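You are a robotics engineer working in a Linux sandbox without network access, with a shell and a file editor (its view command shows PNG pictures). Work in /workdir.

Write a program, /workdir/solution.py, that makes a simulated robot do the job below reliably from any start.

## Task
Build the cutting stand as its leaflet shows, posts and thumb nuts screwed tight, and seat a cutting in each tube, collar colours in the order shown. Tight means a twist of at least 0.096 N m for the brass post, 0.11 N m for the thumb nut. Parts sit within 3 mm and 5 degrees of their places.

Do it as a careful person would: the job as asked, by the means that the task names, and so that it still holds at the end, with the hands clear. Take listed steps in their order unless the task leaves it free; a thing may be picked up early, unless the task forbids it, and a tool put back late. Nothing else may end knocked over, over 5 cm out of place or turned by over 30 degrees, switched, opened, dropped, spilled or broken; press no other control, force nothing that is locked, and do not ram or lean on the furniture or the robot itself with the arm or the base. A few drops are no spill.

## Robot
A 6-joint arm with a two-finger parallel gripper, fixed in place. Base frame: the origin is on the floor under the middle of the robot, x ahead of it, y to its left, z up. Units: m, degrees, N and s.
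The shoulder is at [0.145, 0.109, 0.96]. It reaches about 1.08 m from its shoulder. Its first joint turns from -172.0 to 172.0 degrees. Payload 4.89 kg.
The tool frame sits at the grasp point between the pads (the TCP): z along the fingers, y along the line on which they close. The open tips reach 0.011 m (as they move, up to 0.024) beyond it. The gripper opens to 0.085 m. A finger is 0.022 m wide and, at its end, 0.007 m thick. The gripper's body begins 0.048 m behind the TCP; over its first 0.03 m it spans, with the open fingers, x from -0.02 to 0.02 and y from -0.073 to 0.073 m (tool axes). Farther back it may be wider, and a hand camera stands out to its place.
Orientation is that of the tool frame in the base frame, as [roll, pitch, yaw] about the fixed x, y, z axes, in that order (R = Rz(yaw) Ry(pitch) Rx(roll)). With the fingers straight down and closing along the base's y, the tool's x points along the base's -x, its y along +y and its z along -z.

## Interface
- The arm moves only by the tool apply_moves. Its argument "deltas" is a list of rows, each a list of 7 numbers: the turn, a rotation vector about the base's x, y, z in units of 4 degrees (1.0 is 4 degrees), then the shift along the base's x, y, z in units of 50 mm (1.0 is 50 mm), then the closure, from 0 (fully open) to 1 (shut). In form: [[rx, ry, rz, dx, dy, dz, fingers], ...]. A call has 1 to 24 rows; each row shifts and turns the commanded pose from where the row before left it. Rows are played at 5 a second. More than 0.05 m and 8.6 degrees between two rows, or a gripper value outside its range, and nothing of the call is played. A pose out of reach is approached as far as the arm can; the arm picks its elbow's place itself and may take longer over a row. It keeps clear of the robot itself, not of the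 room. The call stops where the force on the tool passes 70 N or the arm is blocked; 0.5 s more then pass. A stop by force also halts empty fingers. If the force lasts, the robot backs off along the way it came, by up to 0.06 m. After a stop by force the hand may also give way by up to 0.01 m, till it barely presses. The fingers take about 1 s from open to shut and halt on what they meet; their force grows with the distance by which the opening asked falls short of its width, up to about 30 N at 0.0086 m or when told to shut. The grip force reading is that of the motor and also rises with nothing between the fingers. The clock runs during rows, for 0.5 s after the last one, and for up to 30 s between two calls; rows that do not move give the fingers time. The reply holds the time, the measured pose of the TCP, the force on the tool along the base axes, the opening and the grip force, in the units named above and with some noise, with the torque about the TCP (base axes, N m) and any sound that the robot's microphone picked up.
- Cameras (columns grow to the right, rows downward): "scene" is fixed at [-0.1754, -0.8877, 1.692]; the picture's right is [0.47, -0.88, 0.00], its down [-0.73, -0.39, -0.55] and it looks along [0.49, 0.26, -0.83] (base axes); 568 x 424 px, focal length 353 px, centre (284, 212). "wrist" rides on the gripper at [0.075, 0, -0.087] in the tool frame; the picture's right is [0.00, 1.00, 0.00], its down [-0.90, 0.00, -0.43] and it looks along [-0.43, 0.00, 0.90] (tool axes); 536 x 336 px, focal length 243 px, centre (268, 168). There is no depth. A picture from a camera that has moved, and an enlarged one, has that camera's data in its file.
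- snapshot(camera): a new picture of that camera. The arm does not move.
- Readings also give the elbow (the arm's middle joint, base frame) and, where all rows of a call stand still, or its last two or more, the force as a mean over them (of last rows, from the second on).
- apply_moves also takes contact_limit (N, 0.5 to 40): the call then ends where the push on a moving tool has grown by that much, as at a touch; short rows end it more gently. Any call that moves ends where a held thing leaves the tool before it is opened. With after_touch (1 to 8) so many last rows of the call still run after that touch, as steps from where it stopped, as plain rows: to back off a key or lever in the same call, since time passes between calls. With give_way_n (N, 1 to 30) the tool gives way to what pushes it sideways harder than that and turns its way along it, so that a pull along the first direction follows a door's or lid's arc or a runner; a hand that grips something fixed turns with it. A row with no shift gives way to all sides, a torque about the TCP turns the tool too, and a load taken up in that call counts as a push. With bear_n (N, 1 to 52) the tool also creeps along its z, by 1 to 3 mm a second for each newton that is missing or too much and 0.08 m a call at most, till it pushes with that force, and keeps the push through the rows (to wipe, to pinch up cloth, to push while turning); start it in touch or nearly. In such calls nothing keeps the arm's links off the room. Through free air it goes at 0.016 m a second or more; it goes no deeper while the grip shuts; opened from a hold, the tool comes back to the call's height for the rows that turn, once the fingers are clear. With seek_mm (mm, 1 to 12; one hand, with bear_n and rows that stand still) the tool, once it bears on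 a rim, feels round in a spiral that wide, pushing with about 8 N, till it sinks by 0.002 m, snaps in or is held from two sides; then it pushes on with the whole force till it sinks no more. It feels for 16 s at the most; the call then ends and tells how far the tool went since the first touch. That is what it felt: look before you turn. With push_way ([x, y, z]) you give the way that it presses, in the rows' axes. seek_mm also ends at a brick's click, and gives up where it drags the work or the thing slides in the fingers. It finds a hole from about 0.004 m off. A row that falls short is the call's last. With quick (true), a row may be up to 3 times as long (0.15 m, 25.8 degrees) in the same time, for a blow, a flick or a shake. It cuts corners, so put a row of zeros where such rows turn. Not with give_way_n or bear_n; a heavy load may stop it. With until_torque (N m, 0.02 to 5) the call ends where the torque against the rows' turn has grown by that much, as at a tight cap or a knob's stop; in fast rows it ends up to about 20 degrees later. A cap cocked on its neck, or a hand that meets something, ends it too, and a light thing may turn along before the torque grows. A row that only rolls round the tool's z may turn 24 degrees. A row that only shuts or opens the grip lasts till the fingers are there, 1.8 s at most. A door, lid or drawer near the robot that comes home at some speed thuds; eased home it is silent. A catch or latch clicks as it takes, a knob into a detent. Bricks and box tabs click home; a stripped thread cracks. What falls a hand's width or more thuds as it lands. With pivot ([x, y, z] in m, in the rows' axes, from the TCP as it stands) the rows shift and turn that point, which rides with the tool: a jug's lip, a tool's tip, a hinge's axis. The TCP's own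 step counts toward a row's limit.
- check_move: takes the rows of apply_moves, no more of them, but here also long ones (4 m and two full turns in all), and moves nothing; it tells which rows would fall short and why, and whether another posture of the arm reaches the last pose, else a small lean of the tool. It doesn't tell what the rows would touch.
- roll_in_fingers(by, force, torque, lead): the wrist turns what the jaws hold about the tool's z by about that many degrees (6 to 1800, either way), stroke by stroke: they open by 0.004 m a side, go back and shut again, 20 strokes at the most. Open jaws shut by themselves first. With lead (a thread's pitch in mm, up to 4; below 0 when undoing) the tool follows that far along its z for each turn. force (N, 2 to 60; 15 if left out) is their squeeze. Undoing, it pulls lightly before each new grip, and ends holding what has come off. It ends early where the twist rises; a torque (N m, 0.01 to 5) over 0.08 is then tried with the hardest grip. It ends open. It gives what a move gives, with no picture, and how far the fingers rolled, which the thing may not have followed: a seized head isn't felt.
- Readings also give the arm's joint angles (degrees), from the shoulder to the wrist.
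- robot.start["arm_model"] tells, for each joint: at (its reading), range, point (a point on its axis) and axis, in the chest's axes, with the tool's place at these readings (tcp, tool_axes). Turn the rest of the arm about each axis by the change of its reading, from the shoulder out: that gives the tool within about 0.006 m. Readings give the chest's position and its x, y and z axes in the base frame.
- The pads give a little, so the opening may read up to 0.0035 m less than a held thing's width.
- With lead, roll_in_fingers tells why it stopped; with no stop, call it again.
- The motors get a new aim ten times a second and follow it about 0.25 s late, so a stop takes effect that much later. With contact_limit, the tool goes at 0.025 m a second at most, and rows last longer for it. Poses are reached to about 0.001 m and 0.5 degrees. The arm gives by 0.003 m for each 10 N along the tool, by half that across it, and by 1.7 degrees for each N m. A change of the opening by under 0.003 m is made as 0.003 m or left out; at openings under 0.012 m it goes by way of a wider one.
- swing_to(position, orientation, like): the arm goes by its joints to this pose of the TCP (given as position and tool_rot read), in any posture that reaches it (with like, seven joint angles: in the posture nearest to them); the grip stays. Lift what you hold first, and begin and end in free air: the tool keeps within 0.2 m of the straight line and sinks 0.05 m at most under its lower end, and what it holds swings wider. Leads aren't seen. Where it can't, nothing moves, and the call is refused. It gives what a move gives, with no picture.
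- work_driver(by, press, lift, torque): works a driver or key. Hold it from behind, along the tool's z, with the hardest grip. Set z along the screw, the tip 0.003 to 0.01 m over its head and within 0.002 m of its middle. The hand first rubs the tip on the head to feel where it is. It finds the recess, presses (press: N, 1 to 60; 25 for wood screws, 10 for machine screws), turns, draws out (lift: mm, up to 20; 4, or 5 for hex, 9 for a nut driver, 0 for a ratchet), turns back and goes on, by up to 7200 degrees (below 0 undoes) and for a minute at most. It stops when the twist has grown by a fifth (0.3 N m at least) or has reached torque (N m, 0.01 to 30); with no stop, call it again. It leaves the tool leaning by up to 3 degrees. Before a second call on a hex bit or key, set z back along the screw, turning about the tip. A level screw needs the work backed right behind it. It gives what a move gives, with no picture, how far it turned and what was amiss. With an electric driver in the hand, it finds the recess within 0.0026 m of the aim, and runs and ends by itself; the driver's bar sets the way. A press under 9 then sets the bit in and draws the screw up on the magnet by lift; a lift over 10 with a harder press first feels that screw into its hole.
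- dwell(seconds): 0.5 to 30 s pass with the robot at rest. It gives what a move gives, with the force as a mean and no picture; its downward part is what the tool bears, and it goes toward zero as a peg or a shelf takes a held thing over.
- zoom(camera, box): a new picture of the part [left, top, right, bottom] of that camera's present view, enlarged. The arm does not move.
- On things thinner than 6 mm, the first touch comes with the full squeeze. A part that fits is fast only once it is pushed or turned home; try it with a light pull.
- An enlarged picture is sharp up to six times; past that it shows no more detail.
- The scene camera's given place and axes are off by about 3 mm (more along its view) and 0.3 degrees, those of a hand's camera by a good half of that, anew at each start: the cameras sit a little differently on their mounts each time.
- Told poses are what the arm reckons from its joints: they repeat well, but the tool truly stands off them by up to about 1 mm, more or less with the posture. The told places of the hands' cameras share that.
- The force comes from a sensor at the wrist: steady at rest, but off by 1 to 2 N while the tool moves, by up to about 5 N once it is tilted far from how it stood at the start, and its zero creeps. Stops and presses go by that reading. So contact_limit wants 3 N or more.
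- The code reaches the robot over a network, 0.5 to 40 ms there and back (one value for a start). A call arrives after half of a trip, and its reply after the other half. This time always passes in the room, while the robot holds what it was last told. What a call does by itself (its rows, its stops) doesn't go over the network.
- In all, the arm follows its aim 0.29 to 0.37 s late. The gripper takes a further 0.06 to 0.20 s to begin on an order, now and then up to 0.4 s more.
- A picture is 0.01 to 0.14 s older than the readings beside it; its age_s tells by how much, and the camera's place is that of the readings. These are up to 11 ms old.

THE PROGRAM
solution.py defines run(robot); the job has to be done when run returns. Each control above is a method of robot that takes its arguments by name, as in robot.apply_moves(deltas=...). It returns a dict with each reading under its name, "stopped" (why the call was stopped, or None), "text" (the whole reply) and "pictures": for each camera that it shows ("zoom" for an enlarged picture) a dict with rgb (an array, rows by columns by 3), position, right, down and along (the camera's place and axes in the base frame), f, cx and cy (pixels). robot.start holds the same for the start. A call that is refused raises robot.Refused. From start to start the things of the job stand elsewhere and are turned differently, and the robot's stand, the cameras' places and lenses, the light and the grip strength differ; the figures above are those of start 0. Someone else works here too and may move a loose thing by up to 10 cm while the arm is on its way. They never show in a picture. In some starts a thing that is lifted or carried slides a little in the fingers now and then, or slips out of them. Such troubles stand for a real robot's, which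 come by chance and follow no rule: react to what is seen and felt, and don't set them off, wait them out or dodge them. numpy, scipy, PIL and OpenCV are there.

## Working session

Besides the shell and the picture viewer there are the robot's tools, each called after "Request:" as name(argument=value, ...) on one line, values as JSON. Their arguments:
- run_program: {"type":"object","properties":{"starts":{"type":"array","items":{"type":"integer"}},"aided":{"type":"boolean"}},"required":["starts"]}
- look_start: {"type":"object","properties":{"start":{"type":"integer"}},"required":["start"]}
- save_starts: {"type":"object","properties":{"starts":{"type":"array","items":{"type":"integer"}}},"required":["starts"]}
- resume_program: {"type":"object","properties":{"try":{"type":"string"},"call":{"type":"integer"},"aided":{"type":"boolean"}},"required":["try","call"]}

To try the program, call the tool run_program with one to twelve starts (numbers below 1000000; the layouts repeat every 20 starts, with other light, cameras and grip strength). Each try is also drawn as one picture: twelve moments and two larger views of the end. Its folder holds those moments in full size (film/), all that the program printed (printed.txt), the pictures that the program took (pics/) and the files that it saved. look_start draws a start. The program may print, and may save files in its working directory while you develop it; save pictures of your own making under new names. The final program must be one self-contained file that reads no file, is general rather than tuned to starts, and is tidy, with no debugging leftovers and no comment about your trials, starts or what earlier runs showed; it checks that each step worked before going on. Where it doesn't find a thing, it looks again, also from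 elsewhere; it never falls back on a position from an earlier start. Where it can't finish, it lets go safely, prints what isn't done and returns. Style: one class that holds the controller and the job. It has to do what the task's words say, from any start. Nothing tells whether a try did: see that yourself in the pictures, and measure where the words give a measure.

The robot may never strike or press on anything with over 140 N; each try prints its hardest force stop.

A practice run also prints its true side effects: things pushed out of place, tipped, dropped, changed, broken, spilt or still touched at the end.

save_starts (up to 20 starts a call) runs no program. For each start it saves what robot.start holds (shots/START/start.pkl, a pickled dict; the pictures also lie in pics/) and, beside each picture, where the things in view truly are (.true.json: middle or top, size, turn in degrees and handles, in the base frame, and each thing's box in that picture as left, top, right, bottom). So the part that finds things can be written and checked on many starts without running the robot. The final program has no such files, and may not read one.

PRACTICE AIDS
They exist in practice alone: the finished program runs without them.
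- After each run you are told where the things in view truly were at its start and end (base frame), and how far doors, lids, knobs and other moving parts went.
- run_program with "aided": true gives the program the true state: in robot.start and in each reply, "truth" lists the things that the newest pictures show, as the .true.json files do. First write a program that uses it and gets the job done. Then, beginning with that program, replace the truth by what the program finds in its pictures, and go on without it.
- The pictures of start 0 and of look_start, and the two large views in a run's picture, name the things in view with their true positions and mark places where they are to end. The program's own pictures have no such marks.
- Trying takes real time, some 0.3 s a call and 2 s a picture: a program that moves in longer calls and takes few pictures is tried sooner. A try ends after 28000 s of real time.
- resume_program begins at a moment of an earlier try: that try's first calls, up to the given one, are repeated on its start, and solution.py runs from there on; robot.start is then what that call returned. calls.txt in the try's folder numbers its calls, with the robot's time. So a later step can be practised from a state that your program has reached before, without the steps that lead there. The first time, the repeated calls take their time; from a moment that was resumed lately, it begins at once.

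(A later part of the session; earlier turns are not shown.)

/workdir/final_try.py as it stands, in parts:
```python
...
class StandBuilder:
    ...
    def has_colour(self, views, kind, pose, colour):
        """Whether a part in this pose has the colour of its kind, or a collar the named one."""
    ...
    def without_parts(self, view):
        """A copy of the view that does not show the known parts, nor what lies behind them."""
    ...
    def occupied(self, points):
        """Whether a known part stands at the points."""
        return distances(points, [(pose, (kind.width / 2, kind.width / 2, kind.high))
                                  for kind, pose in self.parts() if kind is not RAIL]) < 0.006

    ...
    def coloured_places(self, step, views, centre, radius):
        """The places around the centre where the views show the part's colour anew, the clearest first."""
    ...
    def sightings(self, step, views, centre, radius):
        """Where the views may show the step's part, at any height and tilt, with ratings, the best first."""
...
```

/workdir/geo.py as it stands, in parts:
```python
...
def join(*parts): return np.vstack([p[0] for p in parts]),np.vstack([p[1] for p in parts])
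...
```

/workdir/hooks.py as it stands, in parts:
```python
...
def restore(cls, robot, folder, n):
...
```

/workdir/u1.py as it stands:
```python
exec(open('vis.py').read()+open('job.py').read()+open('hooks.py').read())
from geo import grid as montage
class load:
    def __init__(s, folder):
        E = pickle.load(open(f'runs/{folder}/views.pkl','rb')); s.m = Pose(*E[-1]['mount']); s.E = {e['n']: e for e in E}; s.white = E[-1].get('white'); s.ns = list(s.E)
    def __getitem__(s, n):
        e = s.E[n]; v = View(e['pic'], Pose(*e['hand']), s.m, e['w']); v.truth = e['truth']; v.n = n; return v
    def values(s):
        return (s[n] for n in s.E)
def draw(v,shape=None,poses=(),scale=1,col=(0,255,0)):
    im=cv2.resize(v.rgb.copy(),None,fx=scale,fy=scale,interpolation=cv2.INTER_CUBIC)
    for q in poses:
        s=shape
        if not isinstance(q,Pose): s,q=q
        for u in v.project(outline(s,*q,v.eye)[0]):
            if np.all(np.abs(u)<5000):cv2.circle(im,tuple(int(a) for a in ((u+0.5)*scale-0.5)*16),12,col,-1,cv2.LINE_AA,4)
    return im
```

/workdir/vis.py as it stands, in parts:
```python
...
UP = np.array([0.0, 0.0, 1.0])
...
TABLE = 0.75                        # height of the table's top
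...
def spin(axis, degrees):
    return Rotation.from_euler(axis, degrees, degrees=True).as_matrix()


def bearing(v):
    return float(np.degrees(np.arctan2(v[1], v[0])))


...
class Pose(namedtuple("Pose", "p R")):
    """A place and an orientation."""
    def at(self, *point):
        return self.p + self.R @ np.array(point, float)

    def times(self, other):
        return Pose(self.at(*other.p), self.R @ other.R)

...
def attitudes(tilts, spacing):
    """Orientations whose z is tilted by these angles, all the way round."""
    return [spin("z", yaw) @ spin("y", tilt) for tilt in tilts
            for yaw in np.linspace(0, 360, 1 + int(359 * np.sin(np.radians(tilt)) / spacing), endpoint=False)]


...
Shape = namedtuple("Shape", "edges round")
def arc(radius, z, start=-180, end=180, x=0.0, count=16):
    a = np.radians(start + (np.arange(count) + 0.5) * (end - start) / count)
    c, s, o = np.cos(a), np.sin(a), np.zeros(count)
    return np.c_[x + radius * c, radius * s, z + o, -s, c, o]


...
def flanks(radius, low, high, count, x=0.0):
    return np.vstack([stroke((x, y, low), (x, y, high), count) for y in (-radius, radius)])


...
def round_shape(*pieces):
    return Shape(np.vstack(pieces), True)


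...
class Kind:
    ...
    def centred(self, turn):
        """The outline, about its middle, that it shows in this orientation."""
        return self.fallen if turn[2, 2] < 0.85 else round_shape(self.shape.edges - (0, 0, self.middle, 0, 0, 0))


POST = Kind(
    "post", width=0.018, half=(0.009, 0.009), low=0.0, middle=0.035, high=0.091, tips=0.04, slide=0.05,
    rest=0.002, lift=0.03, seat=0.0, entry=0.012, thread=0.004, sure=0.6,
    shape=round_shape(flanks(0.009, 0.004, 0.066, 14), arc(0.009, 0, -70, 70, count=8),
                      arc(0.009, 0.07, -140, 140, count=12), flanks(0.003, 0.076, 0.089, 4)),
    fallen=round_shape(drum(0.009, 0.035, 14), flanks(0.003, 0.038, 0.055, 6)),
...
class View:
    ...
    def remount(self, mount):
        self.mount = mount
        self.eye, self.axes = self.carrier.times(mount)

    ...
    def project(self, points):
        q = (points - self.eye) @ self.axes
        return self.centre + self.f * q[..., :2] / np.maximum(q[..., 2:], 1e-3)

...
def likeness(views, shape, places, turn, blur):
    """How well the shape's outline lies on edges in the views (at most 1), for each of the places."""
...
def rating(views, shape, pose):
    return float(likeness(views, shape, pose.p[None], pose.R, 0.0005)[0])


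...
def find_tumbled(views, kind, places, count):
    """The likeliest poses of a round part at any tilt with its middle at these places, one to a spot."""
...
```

View /workdir/m.png

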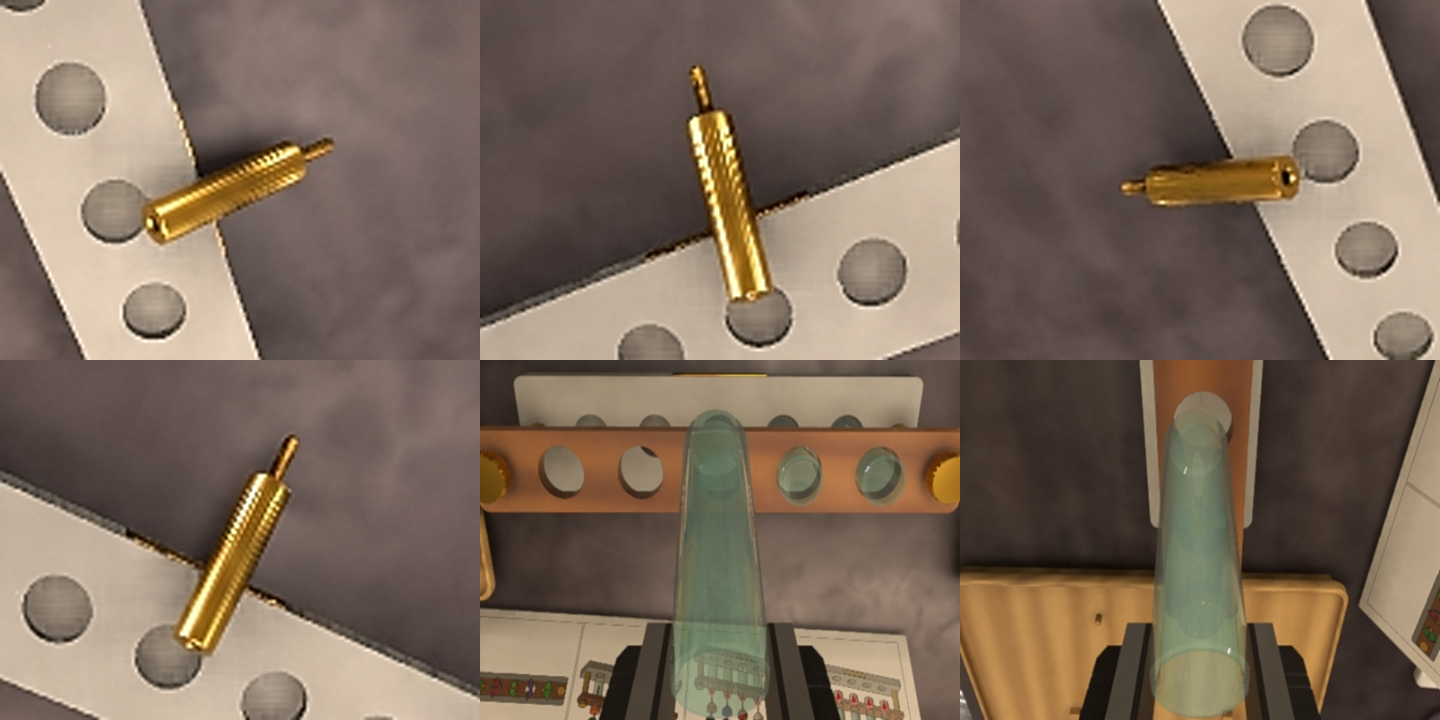

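```bash
cd /workdir && cat > w2.py <<'EOF'
exec(open('u1.py').read())
b = restore(Dev, None, '034_start140', 76)
L = load('034_start140')
views = [L[n] for n in (78, 80, 82, 84)]
step = b.slipped; kind = step.kind
c = np.array([0.347, -0.667, 0.773])
point = np.array([0.3866, -0.7152, 0.78])
print("waiting", [(k.name, p.p.round(3)) for k, p in b.waiting if k is POST])
vs = [b.without_parts(v) for v in views]
t=time.time()
places = b.coloured_places(step, vs, point, 0.25)
d = np.linalg.norm(places - c, axis=1); print(len(places), np.sort(d)[:5], np.flatnonzero(d < 0.012)[:20], time.time()-t)
found = find_tumbled(vs, kind, places, 6)
for s, p in found:
    middle = Pose(p.at(0,0,kind.middle), p.R)
    print(round(s,2), p.at(0,0,0.0455).round(3), round(p.tilt), rating(b.first_views, kind.centred(p.R), middle), b.occupied(middle.p[None]), b.has_colour(vs, kind, p, None))
EOF
python w2.py
```

```text
waiting []
3000 [0.002  0.004  0.0041 0.0043 0.0047] [ 0  3  5 10 11 15 17 19 20 24 29 32 38 44 49 61 66 72 74 76] 0.5002963542938232
0.62 [ 0.347 -0.667  0.773] 118 -0.05498617652062505 [False] True
0.48 [ 0.57  -0.558  0.781] 70 0.11271591686545211 [False] False
0.44 [ 0.567 -0.559  0.783] 78 0.06737784082973075 [ True] False
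0.39 [ 0.44  -0.481  0.803] 48 0.07035503830535608 [False] False
0.36 [ 0.479 -0.511  0.789] 49 0.050872025190905674 [False] False
0.35 [ 0.459 -0.509  0.808] 75 0.179315618324628 [False] False
```

```bash
cd /workdir && cat >> w2.py <<'EOF'
print(b.sightings(step, views, point, 0.25))
places = np.vstack([places, places[places[:, 2] > TABLE + 0.06] - kind.middle * UP])
found = find_tumbled(vs, kind, places, 6)
for s, p in found:
    middle = Pose(p.at(0,0,kind.middle), p.R)
    print(round(s,2), p.at(0,0,0.0455).round(3), round(p.tilt), rating(b.first_views, kind.centred(p.R), middle), b.occupied(middle.p[None]), b.has_colour(vs, kind, p, None))
EOF
python w2.py | tail -12; head -30 runs/034_start140/log.txt | cut -c1-200
```

```text
0.48 [ 0.57  -0.558  0.781] 70 0.11271591686545211 [False] False
0.44 [ 0.567 -0.559  0.783] 78 0.06737784082973075 [ True] False
0.39 [ 0.44  -0.481  0.803] 48 0.07035503830535608 [False] False
0.36 [ 0.479 -0.511  0.789] 49 0.050872025190905674 [False] False
0.35 [ 0.459 -0.509  0.808] 75 0.179315618324628 [False] False
[]
0.48 [ 0.57  -0.558  0.781] 70 0.11271591686545211 [False] False
0.44 [ 0.567 -0.559  0.783] 78 0.06737784082973075 [ True] False
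0.33 [ 0.477 -0.609  0.818] 5 -0.031921805469575 [ True] True
0.27 [ 0.208 -0.906  0.788] 75 0.13335394582156018 [False] False
0.27 [ 0.207 -0.917  0.769] 73 0.22068656088148214 [False] False
0.27 [ 0.21  -0.914  0.772] 108 0.17164905899249508 [False] False
11 15.1 leaflet 0.883 [ 0.4679 -0.8318  0.7531] yaw -132.7 tilt 61.1 way 137
24 47.9 base 0.949 [ 0.3817 -0.7107  0.7727] yaw 45.6 tilt 0.0 ERR [-0.3  0.3  0.7] tyaw -134.0 ttilt 0 [ 74.5  -0.4 -87.3]
26 53.2 base 0.947 [ 0.3817 -0.7107  0.7724] yaw 45.8 tilt 0.0 ERR [-0.3  0.3  0.4] tyaw -134.0 ttilt 0 [ 75.2  -0.2 -87. ]
29 61.3 base 0.947 [ 0.3818 -0.7107  0.7724] yaw 45.8 tilt 0.0 ERR [-0.2  0.3  0.4] tyaw -134.0 ttilt 0 [ 75.2  -0.2 -87. ]
31 65.8 plate 0.46052393
33 67.8 order ['yellow', 'white', 'red', 'blue', 'orange'] 0.062 0.106
33 67.8 stock ('cutting', 'yellow') [array([ 0.6497, -0.4639,  0.8494])]
33 67.8 stock ('cutting', 'white') [array([ 0.5171, -0.3327,  0.8494]), array([ 0.8146, -0.7563,  0.8494])]
33 67.8 stock ('cutting', 'red') [array([ 0.6938, -0.5076,  0.8494])]
33 67.8 stock ('cutting', 'blue') [array([ 0.5616, -0.3765,  0.8494])]
33 67.8 stock ('cutting', 'orange') [array([ 0.6055, -0.4202,  0.8494])]
33 67.8 stock ('tube', None) [array([ 0.4394, -0.4112,  0.7744]), array([ 0.5282, -0.4988,  0.7744]), array([ 0.484 , -0.4554,  0.7744]), array([ 0.5722, -0.5419,  0.7744]), array([ 0.6162, -0.5852,  
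33 67.8 stock ('thumb nut', None) [array([ 0.0703, -0.8258,  0.7744]), array([ 0.075 , -0.9456,  0.7744]), array([ 0.1344, -0.8888,  0.7744]), array([ 0.1125, -1.0049,  0.7744])]
33 67.8 stock ('rail', None) [array([ 0.0751, -0.9423,  0.7927]), array([ 0.0393, -0.9059,  0.7935]), array([ 0.1109, -0.9776,  0.7924])]
33 67.8 stock ('post', None) [array([ 0.1425, -0.8172,  0.7744]), array([ 0.2063, -0.8802,  0.7744])]
33 STATE 0 
35 100.3 close post 0.863 [ 0.1417 -0.8175  0.7744] yaw 0.0 tilt 0.0 ERR [ 0.7 -0.5  0.9] tyaw -135.0 ttilt 0
37 103.4 over post 0.859 [ 0.1418 -0.8175  0.7744] yaw 0.0 tilt 0.0 ERR [ 0.8 -0.5  0.9] tyaw -135.0 ttilt 0
44 112.5 grip post 0.018 28.200 [0.3, 0.2, 0.4]
46 113.8 held post 0.869 0.869 [ 0.6  0.1 -0.9] 0.000 - [ 0.1416 -0.8172  0.8047] yaw 0.0 tilt 0.0 ERR [-0.3  0.6 -0.2] tyaw -135.0 ttilt 0 w 0.0181
48 117.1 stand 0.973 [ 0.3819 -0.7108  0.7724] yaw -134.1 tilt 0.0 ERR [-0.1  0.2  0.4] tyaw -134.0 ttilt 0
49 117.1 held post 0.880 0.824 [-0.1  0.2  1.1] 0.000 - [ 0.3878 -0.7151  0.9352] yaw 39.9 tilt 0.5 ERR [ 0.3  0.2 -0.7] tyaw -95.0 ttilt 0 w 0.0181
51 119.9 held post 0.855 0.858 [-0.1  0.1  1.1] -0.000 - [ 0.4798 -0.6101  0.8064] yaw 39.8 tilt 0.2 ERR [ 0.1 -0.1 -0.9] tyaw -95.0 ttilt 0 w 0.0181
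53 123.5 lowered post 0 [-0.0002  0.0001  0.0042] [0.1, -0.1, 0.4] True
55 130.8 started 0.000 [-0.1, 0.8, -2.4] 138.000
56 192.3 rolled post 910.000 False [-0.0004  0.0003  0.0665]
57 245.0 rolled post 361.000 True [ 0.0001 -0.0002  0.0665]
59 247.6 twist 0.160
62 250.3 placed post 0.884 [ 0.4802 -0.6095  0.7724] yaw -134.2 tilt 0.0 ERR [ 0.2 -0.5 -0.1] tyaw -90.0 ttilt 0 [0.1064 0.1101 0.    ]
62 STATE 1 
```

```bash
cd /workdir && cat > w3.py <<'EOF'
exec(open('u1.py').read())
b = restore(Dev, None, '034_start140', 76)
L = load('034_start140')
views = [L[n] for n in (78, 80, 82, 84)]
step = b.slipped; kind = step.kind
c = np.array([0.347, -0.667, 0.773])
point = np.array([0.3866, -0.7152, 0.78])
vs = [b.without_parts(v) for v in views]
places = b.coloured_places(step, vs, point, 0.25)
near = places[np.linalg.norm(places - c, axis=1) < 0.025]
for tilt in (90, 100, 107, 112, 117, 122, 128, 135):
    best = max((likeness(vs, kind.fallen, near, turn, 0.002).max(), round(bearing(turn[:,2]))) for turn in attitudes((tilt,), 15))
    best2 = max((likeness(vs, kind.fallen, near, turn, 0.002).max(), round(bearing(turn[:,2]))) for turn in attitudes((tilt,), 5))
    best3 = max((likeness(vs, kind.fallen, near, turn, 0.003).max(), round(bearing(turn[:,2]))) for turn in attitudes((tilt,), 15))
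    print(tilt, best, best2, best3)
s, p = find_tumbled(vs, kind, near, 1)[0]
m = Pose(p.at(0,0,kind.middle), p.R)
print(s, p.tilt, bearing(p.R[:,2]))
ims=[]
for v in views:
    u = v.project(c).astype(int)*4
    im = draw(v, kind.fallen, [m], 4)
    ims.append(cv2.copyMakeBorder(im, 240, 240, 240, 240, 0)[u[1]+60:u[1]+420, u[0]+60:u[0]+420])
montage(ims, 4, 'm.png')
EOF
python w3.py
```

```text
90 (np.float64(0.3973534054931641), -45) (np.float64(0.3973534054931641), -45) (np.float64(0.3899409825975393), -45)
100 (np.float64(0.4013196473711034), 135) (np.float64(0.4524969337946254), 132) (np.float64(0.39722106457127226), 135)
107 (np.float64(0.43027285667436044), 125) (np.float64(0.5246870693923757), 130) (np.float64(0.4325124812272486), 125)
112 (np.float64(0.4660375441311959), 125) (np.float64(0.5251791191993491), 129) (np.float64(0.4538719911494285), 125)
117 (np.float64(0.538516175886383), 131) (np.float64(0.5461287658851214), 129) (np.float64(0.5145867996371072), 131)
122 (np.float64(0.42683034240473416), 137) (np.float64(0.5343746896628201), 130) (np.float64(0.39853355303636456), 137)
128 (np.float64(0.4660179783813974), 133) (np.float64(0.4660179783813974), 133) (np.float64(0.4400790469399577), 133)
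135 (np.float64(0.4587030048992511), 127) (np.float64(0.4587030048992511), 127) (np.float64(0.4260149997908752), 127)
0.6212610681695906 117.79157955890456 128.83231373229867
```

View /workdir/m.png

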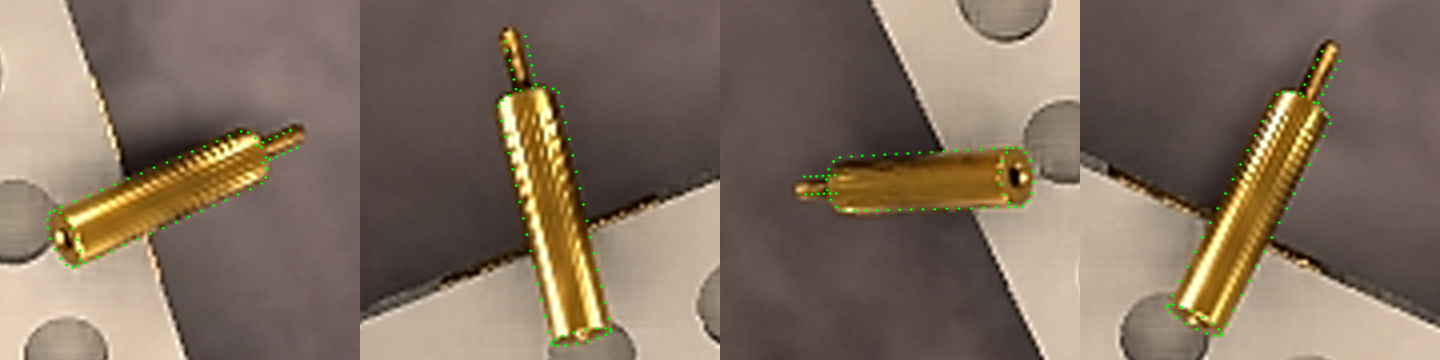

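```bash
cd /workdir && cat > w4.py <<'EOF'
exec(open('u1.py').read())
import glob
HELD = round_shape(flanks(0.0135, 0.012, 0.1, 8), arc(0.0135, 0.105, count=16), arc(0.0115, 0.0005, -80, 80, count=14))
def variants():
    yield "a", round_shape(flanks(0.0135, 0.012, 0.1, 8), arc(0.0135, 0.105, count=16), arc(0.0105, 0.0, -80, 80, count=14))
    yield "b", round_shape(flanks(0.0135, 0.012, 0.1, 8), arc(0.0135, 0.105, count=16), arc(0.012, 0.002, -80, 80, count=14))
ims = []
for folder, ns in (('034_start153', (321, 323, 386, 388)), ('034_start152', None), ('034_start154', None)):
    L = load(folder)
    ns = ns or [n for n in L.ns if L.E[n]['held'] and L.E[n]['held'][0] == 'tube'][:4]
    for n in ns:
        v = L[n]; e = L.E[n]; pose = Pose(*e['hand']).times(Pose(*e['held'][1]))
        im = draw(v, HELD, [pose], 1)
        u = v.project(pose.p).astype(int)
        ims.append(cv2.resize(cv2.copyMakeBorder(im, 60, 60, 60, 60, 0)[u[1]:u[1]+120, u[0]:u[0]+120], None, fx=3, fy=3, interpolation=cv2.INTER_CUBIC))
montage(ims, 4, 'm.png')
EOF
python w4.py
```

```text
(no output)
```

View /workdir/m.png

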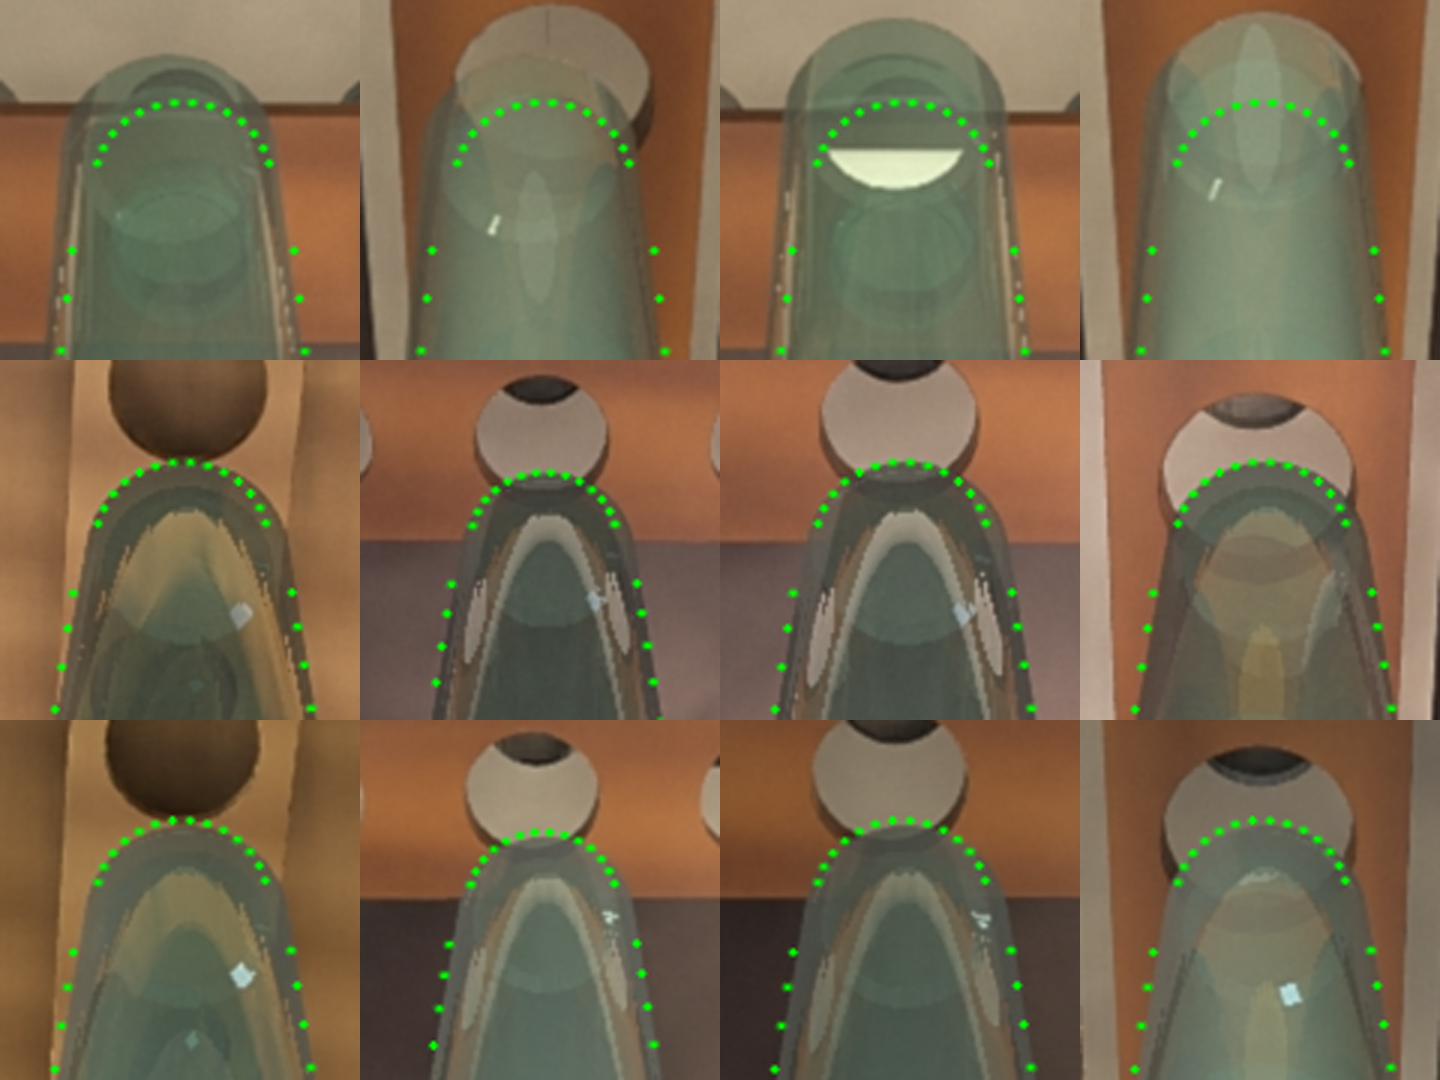

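```bash
cd /workdir && cat > w5.py <<'EOF'
exec(open('u1.py').read())
import glob
SH = {
 "a": round_shape(flanks(0.0135, 0.012, 0.1, 4), arc(0.0135, 0.105, count=10), arc(0.0115, 0.0005, -85, 85, count=16)),
 "b": round_shape(arc(0.0115, 0.0005, -85, 85, count=16)),
 "c": round_shape(arc(0.0115, 0.0005, -60, 60, count=10), arc(0.0135, 0.006, 45, 95, count=4), arc(0.0135, 0.006, -95, -45, count=4)),
}
def foot(views, shape, inside, pivot):
    pads = Pose(inside.at(0, 0, pivot), inside.R)
    across = np.array([0, 1.0, 0]); axis = inside.R[:, 2]
    R = np.c_[np.cross(across, axis), across, axis]
    sh = Shape(shape.edges - (0, 0, pivot, 0, 0, 0), True)
    tilts = np.arange(-9, 9.1, 0.25)
    sc = np.array([max(likeness(views, sh, pads.p + np.outer((-0.0005, 0, 0.0005), across), R @ spin("y", t), 0.0005)) for t in tilts])
    return tilts, sc
res = {k: [] for k in SH}
for folder in sorted(glob.glob('runs/034_*')):
    L = load(folder[5:])
    ns = [n for n in L.ns if L.E[n]['held'] and L.E[n]['held'][0] == 'tube']
    pairs = [(a, b) for z, a, b in zip(ns, ns[1:], ns[2:]) if a - z == 1 and b - a <= 3]
    for a, b in pairs[:7]:
        views = []
        for n in (a, b):
            v = L[n]; v.carrier = Pose(np.zeros(3), np.eye(3)); v.remount(L.m); views.append(v)
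        inside = Pose(*L.E[b]['held'][1])
        out = []
        for k, sh in SH.items():
            tilts, sc = foot(views, sh, inside, 0.098)
            i = sc.argmax(); far = np.abs(tilts - tilts[i]) > 1.2
            out.append(f"{k}: {tilts[i]:5.2f} {sc[i]:.2f} 0:{sc[np.abs(tilts) < 0.8].max():.2f} alt {tilts[far][sc[far].argmax()]:5.2f} {sc[far].max():.2f}")
        print(folder[-3:], b, " | ".join(out))
EOF
python w5.py
```

```text
141 210 a:  0.25 0.65 0:0.65 alt -3.75 0.55 | b:  0.50 0.57 0:0.57 alt -5.50 0.52 | c:  0.25 0.69 0:0.69 alt -5.50 0.43
141 249 a:  0.50 0.76 0:0.76 alt -5.75 0.57 | b:  0.50 0.68 0:0.68 alt  6.75 0.54 | c:  0.50 0.60 0:0.60 alt -5.75 0.40
141 273 a:  0.75 0.67 0:0.67 alt -3.75 0.51 | b:  0.75 0.61 0:0.61 alt  6.75 0.50 | c:  0.50 0.66 0:0.66 alt -5.75 0.45
141 295 a:  0.75 0.74 0:0.74 alt -5.75 0.55 | b:  0.75 0.65 0:0.65 alt -5.75 0.50 | c:  0.50 0.60 0:0.60 alt  5.75 0.42
141 318 a:  0.50 0.66 0:0.66 alt  6.25 0.55 | b:  0.75 0.62 0:0.62 alt  6.25 0.59 | c:  0.75 0.56 0:0.56 alt  6.00 0.45
142 196 a:  1.00 0.62 0:0.61 alt -4.00 0.46 | b:  1.00 0.62 0:0.61 alt -4.50 0.47 | c:  0.75 0.76 0:0.76 alt -6.00 0.45
142 217 a:  0.75 0.70 0:0.70 alt -0.50 0.53 | b:  0.75 0.63 0:0.63 alt  7.00 0.51 | c:  0.25 0.69 0:0.69 alt -5.25 0.50
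142 242 a:  0.75 0.71 0:0.71 alt  7.25 0.57 | b:  0.75 0.62 0:0.62 alt  7.00 0.55 | c:  0.75 0.75 0:0.75 alt -5.25 0.48
142 267 a:  0.75 0.66 0:0.66 alt  6.75 0.56 | b:  0.75 0.73 0:0.73 alt  6.75 0.60 | c:  0.50 0.77 0:0.77 alt  6.25 0.51
142 299 a:  1.25 0.76 0:0.73 alt  7.00 0.61 | b:  6.75 0.68 0:0.61 alt  1.25 0.68 | c:  1.00 0.80 0:0.77 alt  6.75 0.54
143 178 a:  0.75 0.61 0:0.61 alt -4.75 0.49 | b:  0.75 0.62 0:0.62 alt  5.25 0.45 | c:  0.75 0.84 0:0.84 alt -1.25 0.43
143 205 a:  0.75 0.61 0:0.61 alt -3.25 0.49 | b:  0.75 0.68 0:0.68 alt -5.75 0.45 | c:  0.50 0.65 0:0.65 alt -5.50 0.41
143 229 a:  0.50 0.68 0:0.68 alt -1.25 0.49 | b:  0.50 0.69 0:0.69 alt -5.75 0.43 | c:  0.75 0.71 0:0.71 alt -0.50 0.39
143 250 a:  1.00 0.68 0:0.68 alt  5.75 0.50 | b:  0.75 0.65 0:0.65 alt -5.50 0.47 | c:  0.50 0.64 0:0.64 alt -5.25 0.44
143 275 a:  0.75 0.66 0:0.66 alt  6.00 0.57 | b:  1.00 0.71 0:0.71 alt  6.00 0.62 | c:  0.75 0.77 0:0.77 alt  6.00 0.44
152 192 a:  0.25 0.70 0:0.70 alt -4.25 0.53 | b:  0.25 0.66 0:0.66 alt -4.50 0.46 | c:  0.00 0.70 0:0.70 alt -6.25 0.48
152 214 a:  0.75 0.71 0:0.71 alt -1.75 0.53 | b:  0.75 0.69 0:0.69 alt  6.25 0.55 | c:  0.50 0.69 0:0.69 alt -4.00 0.46
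152 235 a:  0.75 0.70 0:0.70 alt -1.75 0.54 | b:  0.75 0.64 0:0.64 alt  6.25 0.56 | c:  0.50 0.72 0:0.72 alt -4.00 0.49
152 259 a:  0.75 0.71 0:0.71 alt  5.75 0.57 | b:  0.75 0.73 0:0.73 alt  5.75 0.62 | c:  0.50 0.74 0:0.74 alt -3.75 0.50
152 282 a:  0.75 0.72 0:0.72 alt  6.50 0.58 | b:  0.75 0.73 0:0.73 alt  6.50 0.67 | c:  0.50 0.75 0:0.75 alt  6.00 0.56
153 227 a:  0.75 0.64 0:0.64 alt -3.25 0.53 | b:  0.75 0.61 0:0.61 alt -5.00 0.45 | c:  0.50 0.66 0:0.66 alt -2.75 0.50
153 250 a:  1.00 0.68 0:0.67 alt -3.25 0.54 | b:  1.00 0.65 0:0.63 alt -3.25 0.44 | c:  0.75 0.63 0:0.63 alt -3.00 0.52
153 275 a:  1.00 0.67 0:0.67 alt -5.25 0.57 | b:  0.75 0.56 0:0.56 alt  7.00 0.52 | c:  0.50 0.61 0:0.61 alt  7.00 0.40
153 323 a:  3.75 0.51 0:0.38 alt  2.50 0.46 | b:  3.75 0.48 0:0.25 alt  8.25 0.44 | c:  1.00 0.43 0:0.41 alt  8.00 0.39
153 339 a:  7.50 0.56 0:0.36 alt  6.00 0.56 | b:  6.00 0.60 0:0.31 alt  7.75 0.50 | c:  5.75 0.55 0:0.35 alt  7.50 0.50
153 357 a:  6.00 0.46 0:0.37 alt  8.00 0.43 | b:  5.75 0.56 0:0.28 alt  7.75 0.47 | c:  6.00 0.58 0:0.38 alt  7.75 0.46
153 372 a:  8.00 0.44 0:0.29 alt  6.25 0.44 | b:  6.25 0.55 0:0.22 alt  8.00 0.48 | c:  6.25 0.59 0:0.30 alt  8.00 0.47
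154 196 a: -0.25 0.68 0:0.68 alt -4.50 0.46 | b: -0.25 0.59 0:0.59 alt  6.50 0.49 | c: -0.75 0.55 0:0.55 alt -6.00 0.45
154 218 a:  0.25 0.72 0:0.72 alt  6.25 0.49 | b:  0.50 0.62 0:0.62 alt  6.25 0.49 | c:  0.50 0.74 0:0.74 alt -3.25 0.41
154 242 a:  0.25 0.74 0:0.74 alt  6.50 0.51 | b:  0.25 0.66 0:0.66 alt  6.50 0.51 | c:  0.50 0.63 0:0.63 alt -0.75 0.41
154 263 a:  0.25 0.64 0:0.64 alt  7.00 0.57 | b:  7.00 0.72 0:0.56 alt  0.00 0.56 | c:  0.00 0.65 0:0.65 alt  6.75 0.49
154 286 a:  0.75 0.64 0:0.64 alt  6.00 0.53 | b:  6.25 0.66 0:0.66 alt  0.75 0.66 | c:  0.50 0.67 0:0.67 alt  6.25 0.47
155 192 a:  0.75 0.60 0:0.60 alt -3.50 0.51 | b:  0.75 0.64 0:0.64 alt -6.00 0.49 | c:  0.50 0.68 0:0.68 alt -3.00 0.47
155 216 a:  1.00 0.61 0:0.60 alt -3.25 0.55 | b:  1.00 0.66 0:0.65 alt  6.50 0.56 | c:  0.50 0.70 0:0.70 alt  6.50 0.46
155 241 a:  0.75 0.65 0:0.65 alt -3.50 0.56 | b:  0.75 0.66 0:0.66 alt  6.50 0.56 | c:  0.75 0.70 0:0.70 alt -3.25 0.46
155 263 a:  0.50 0.70 0:0.70 alt -3.00 0.51 | b:  0.75 0.70 0:0.70 alt -5.75 0.45 | c:  0.50 0.70 0:0.70 alt -3.50 0.44
155 286 a:  1.00 0.67 0:0.64 alt  6.75 0.52 | b:  1.25 0.68 0:0.61 alt  6.75 0.60 | c:  1.00 0.78 0:0.73 alt  6.50 0.47
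156 211 a:  0.75 0.69 0:0.69 alt -4.00 0.58 | b:  0.75 0.62 0:0.62 alt -5.00 0.52 | c:  0.50 0.70 0:0.70 alt -6.00 0.46
156 236 a:  0.50 0.72 0:0.72 alt -4.25 0.59 | b:  0.75 0.65 0:0.65 alt -4.25 0.55 | c:  0.25 0.63 0:0.63 alt -1.75 0.40
156 261 a:  0.50 0.69 0:0.69 alt -4.00 0.63 | b:  0.75 0.63 0:0.63 alt -4.00 0.54 | c:  0.75 0.64 0:0.64 alt -6.00 0.42
156 294 a:  0.75 0.66 0:0.66 alt -3.50 0.56 | b:  0.75 0.72 0:0.72 alt  5.25 0.57 | c:  0.75 0.71 0:0.71 alt  5.50 0.48
156 317 a:  0.75 0.75 0:0.75 alt -3.50 0.57 | b:  0.75 0.70 0:0.70 alt -3.75 0.48 | c:  0.75 0.78 0:0.78 alt -3.75 0.43
157 198 a:  0.50 0.71 0:0.71 alt -3.75 0.55 | b:  0.50 0.69 0:0.69 alt -3.75 0.51 | c:  0.75 0.80 0:0.80 alt -3.25 0.47
157 221 a:  1.00 0.67 0:0.67 alt -3.75 0.55 | b:  1.00 0.68 0:0.65 alt -4.00 0.50 | c:  0.50 0.68 0:0.68 alt -3.50 0.48
157 248 a:  0.50 0.73 0:0.73 alt -3.50 0.53 | b:  0.75 0.65 0:0.65 alt  6.75 0.51 | c:  0.50 0.70 0:0.70 alt -3.50 0.47
157 271 a:  0.50 0.70 0:0.70 alt -3.50 0.57 | b:  0.75 0.67 0:0.67 alt  6.25 0.61 | c:  0.50 0.70 0:0.70 alt -3.75 0.44
157 295 a:  0.50 0.70 0:0.70 alt -3.50 0.52 | b:  0.50 0.65 0:0.65 alt  6.50 0.61 | c:  0.25 0.64 0:0.64 alt  6.25 0.50
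158 193 a:  0.50 0.68 0:0.68 alt -3.25 0.54 | b:  0.50 0.69 0:0.69 alt -3.75 0.49 | c:  0.50 0.72 0:0.72 alt -3.50 0.53
158 220 a:  0.50 0.69 0:0.69 alt -3.75 0.53 | b:  0.25 0.65 0:0.65 alt  6.00 0.50 | c:  0.25 0.68 0:0.68 alt -3.75 0.52
158 244 a:  0.00 0.74 0:0.74 alt -4.25 0.63 | b:  0.00 0.66 0:0.66 alt  6.50 0.56 | c:  0.25 0.67 0:0.67 alt -4.25 0.49
158 266 a:  0.75 0.70 0:0.70 alt  6.50 0.58 | b:  0.75 0.71 0:0.71 alt  6.00 0.59 | c:  0.75 0.71 0:0.71 alt  5.75 0.52
158 289 a:  0.50 0.75 0:0.75 alt -3.75 0.59 | b:  0.50 0.68 0:0.68 alt  6.00 0.52 | c:  0.25 0.75 0:0.75 alt -4.00 0.49
159 223 a:  0.75 0.68 0:0.68 alt -5.25 0.47 | b:  0.75 0.70 0:0.70 alt -5.25 0.45 | c:  0.75 0.65 0:0.65 alt -0.50 0.42
159 245 a:  0.50 0.64 0:0.64 alt -5.50 0.52 | b:  0.75 0.62 0:0.62 alt -5.50 0.48 | c:  0.25 0.73 0:0.73 alt -5.50 0.41
159 269 a:  0.50 0.68 0:0.68 alt -6.00 0.48 | b:  0.25 0.60 0:0.60 alt -6.00 0.41 | c:  0.25 0.73 0:0.73 alt -3.00 0.36
159 291 a:  0.50 0.68 0:0.68 alt -5.00 0.47 | b:  0.50 0.62 0:0.62 alt  5.75 0.43 | c:  0.25 0.69 0:0.69 alt -3.50 0.37
159 313 a:  0.00 0.59 0:0.59 alt  6.00 0.52 | b:  6.00 0.65 0:0.54 alt  0.00 0.54 | c:  0.00 0.63 0:0.63 alt  6.00 0.55
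```

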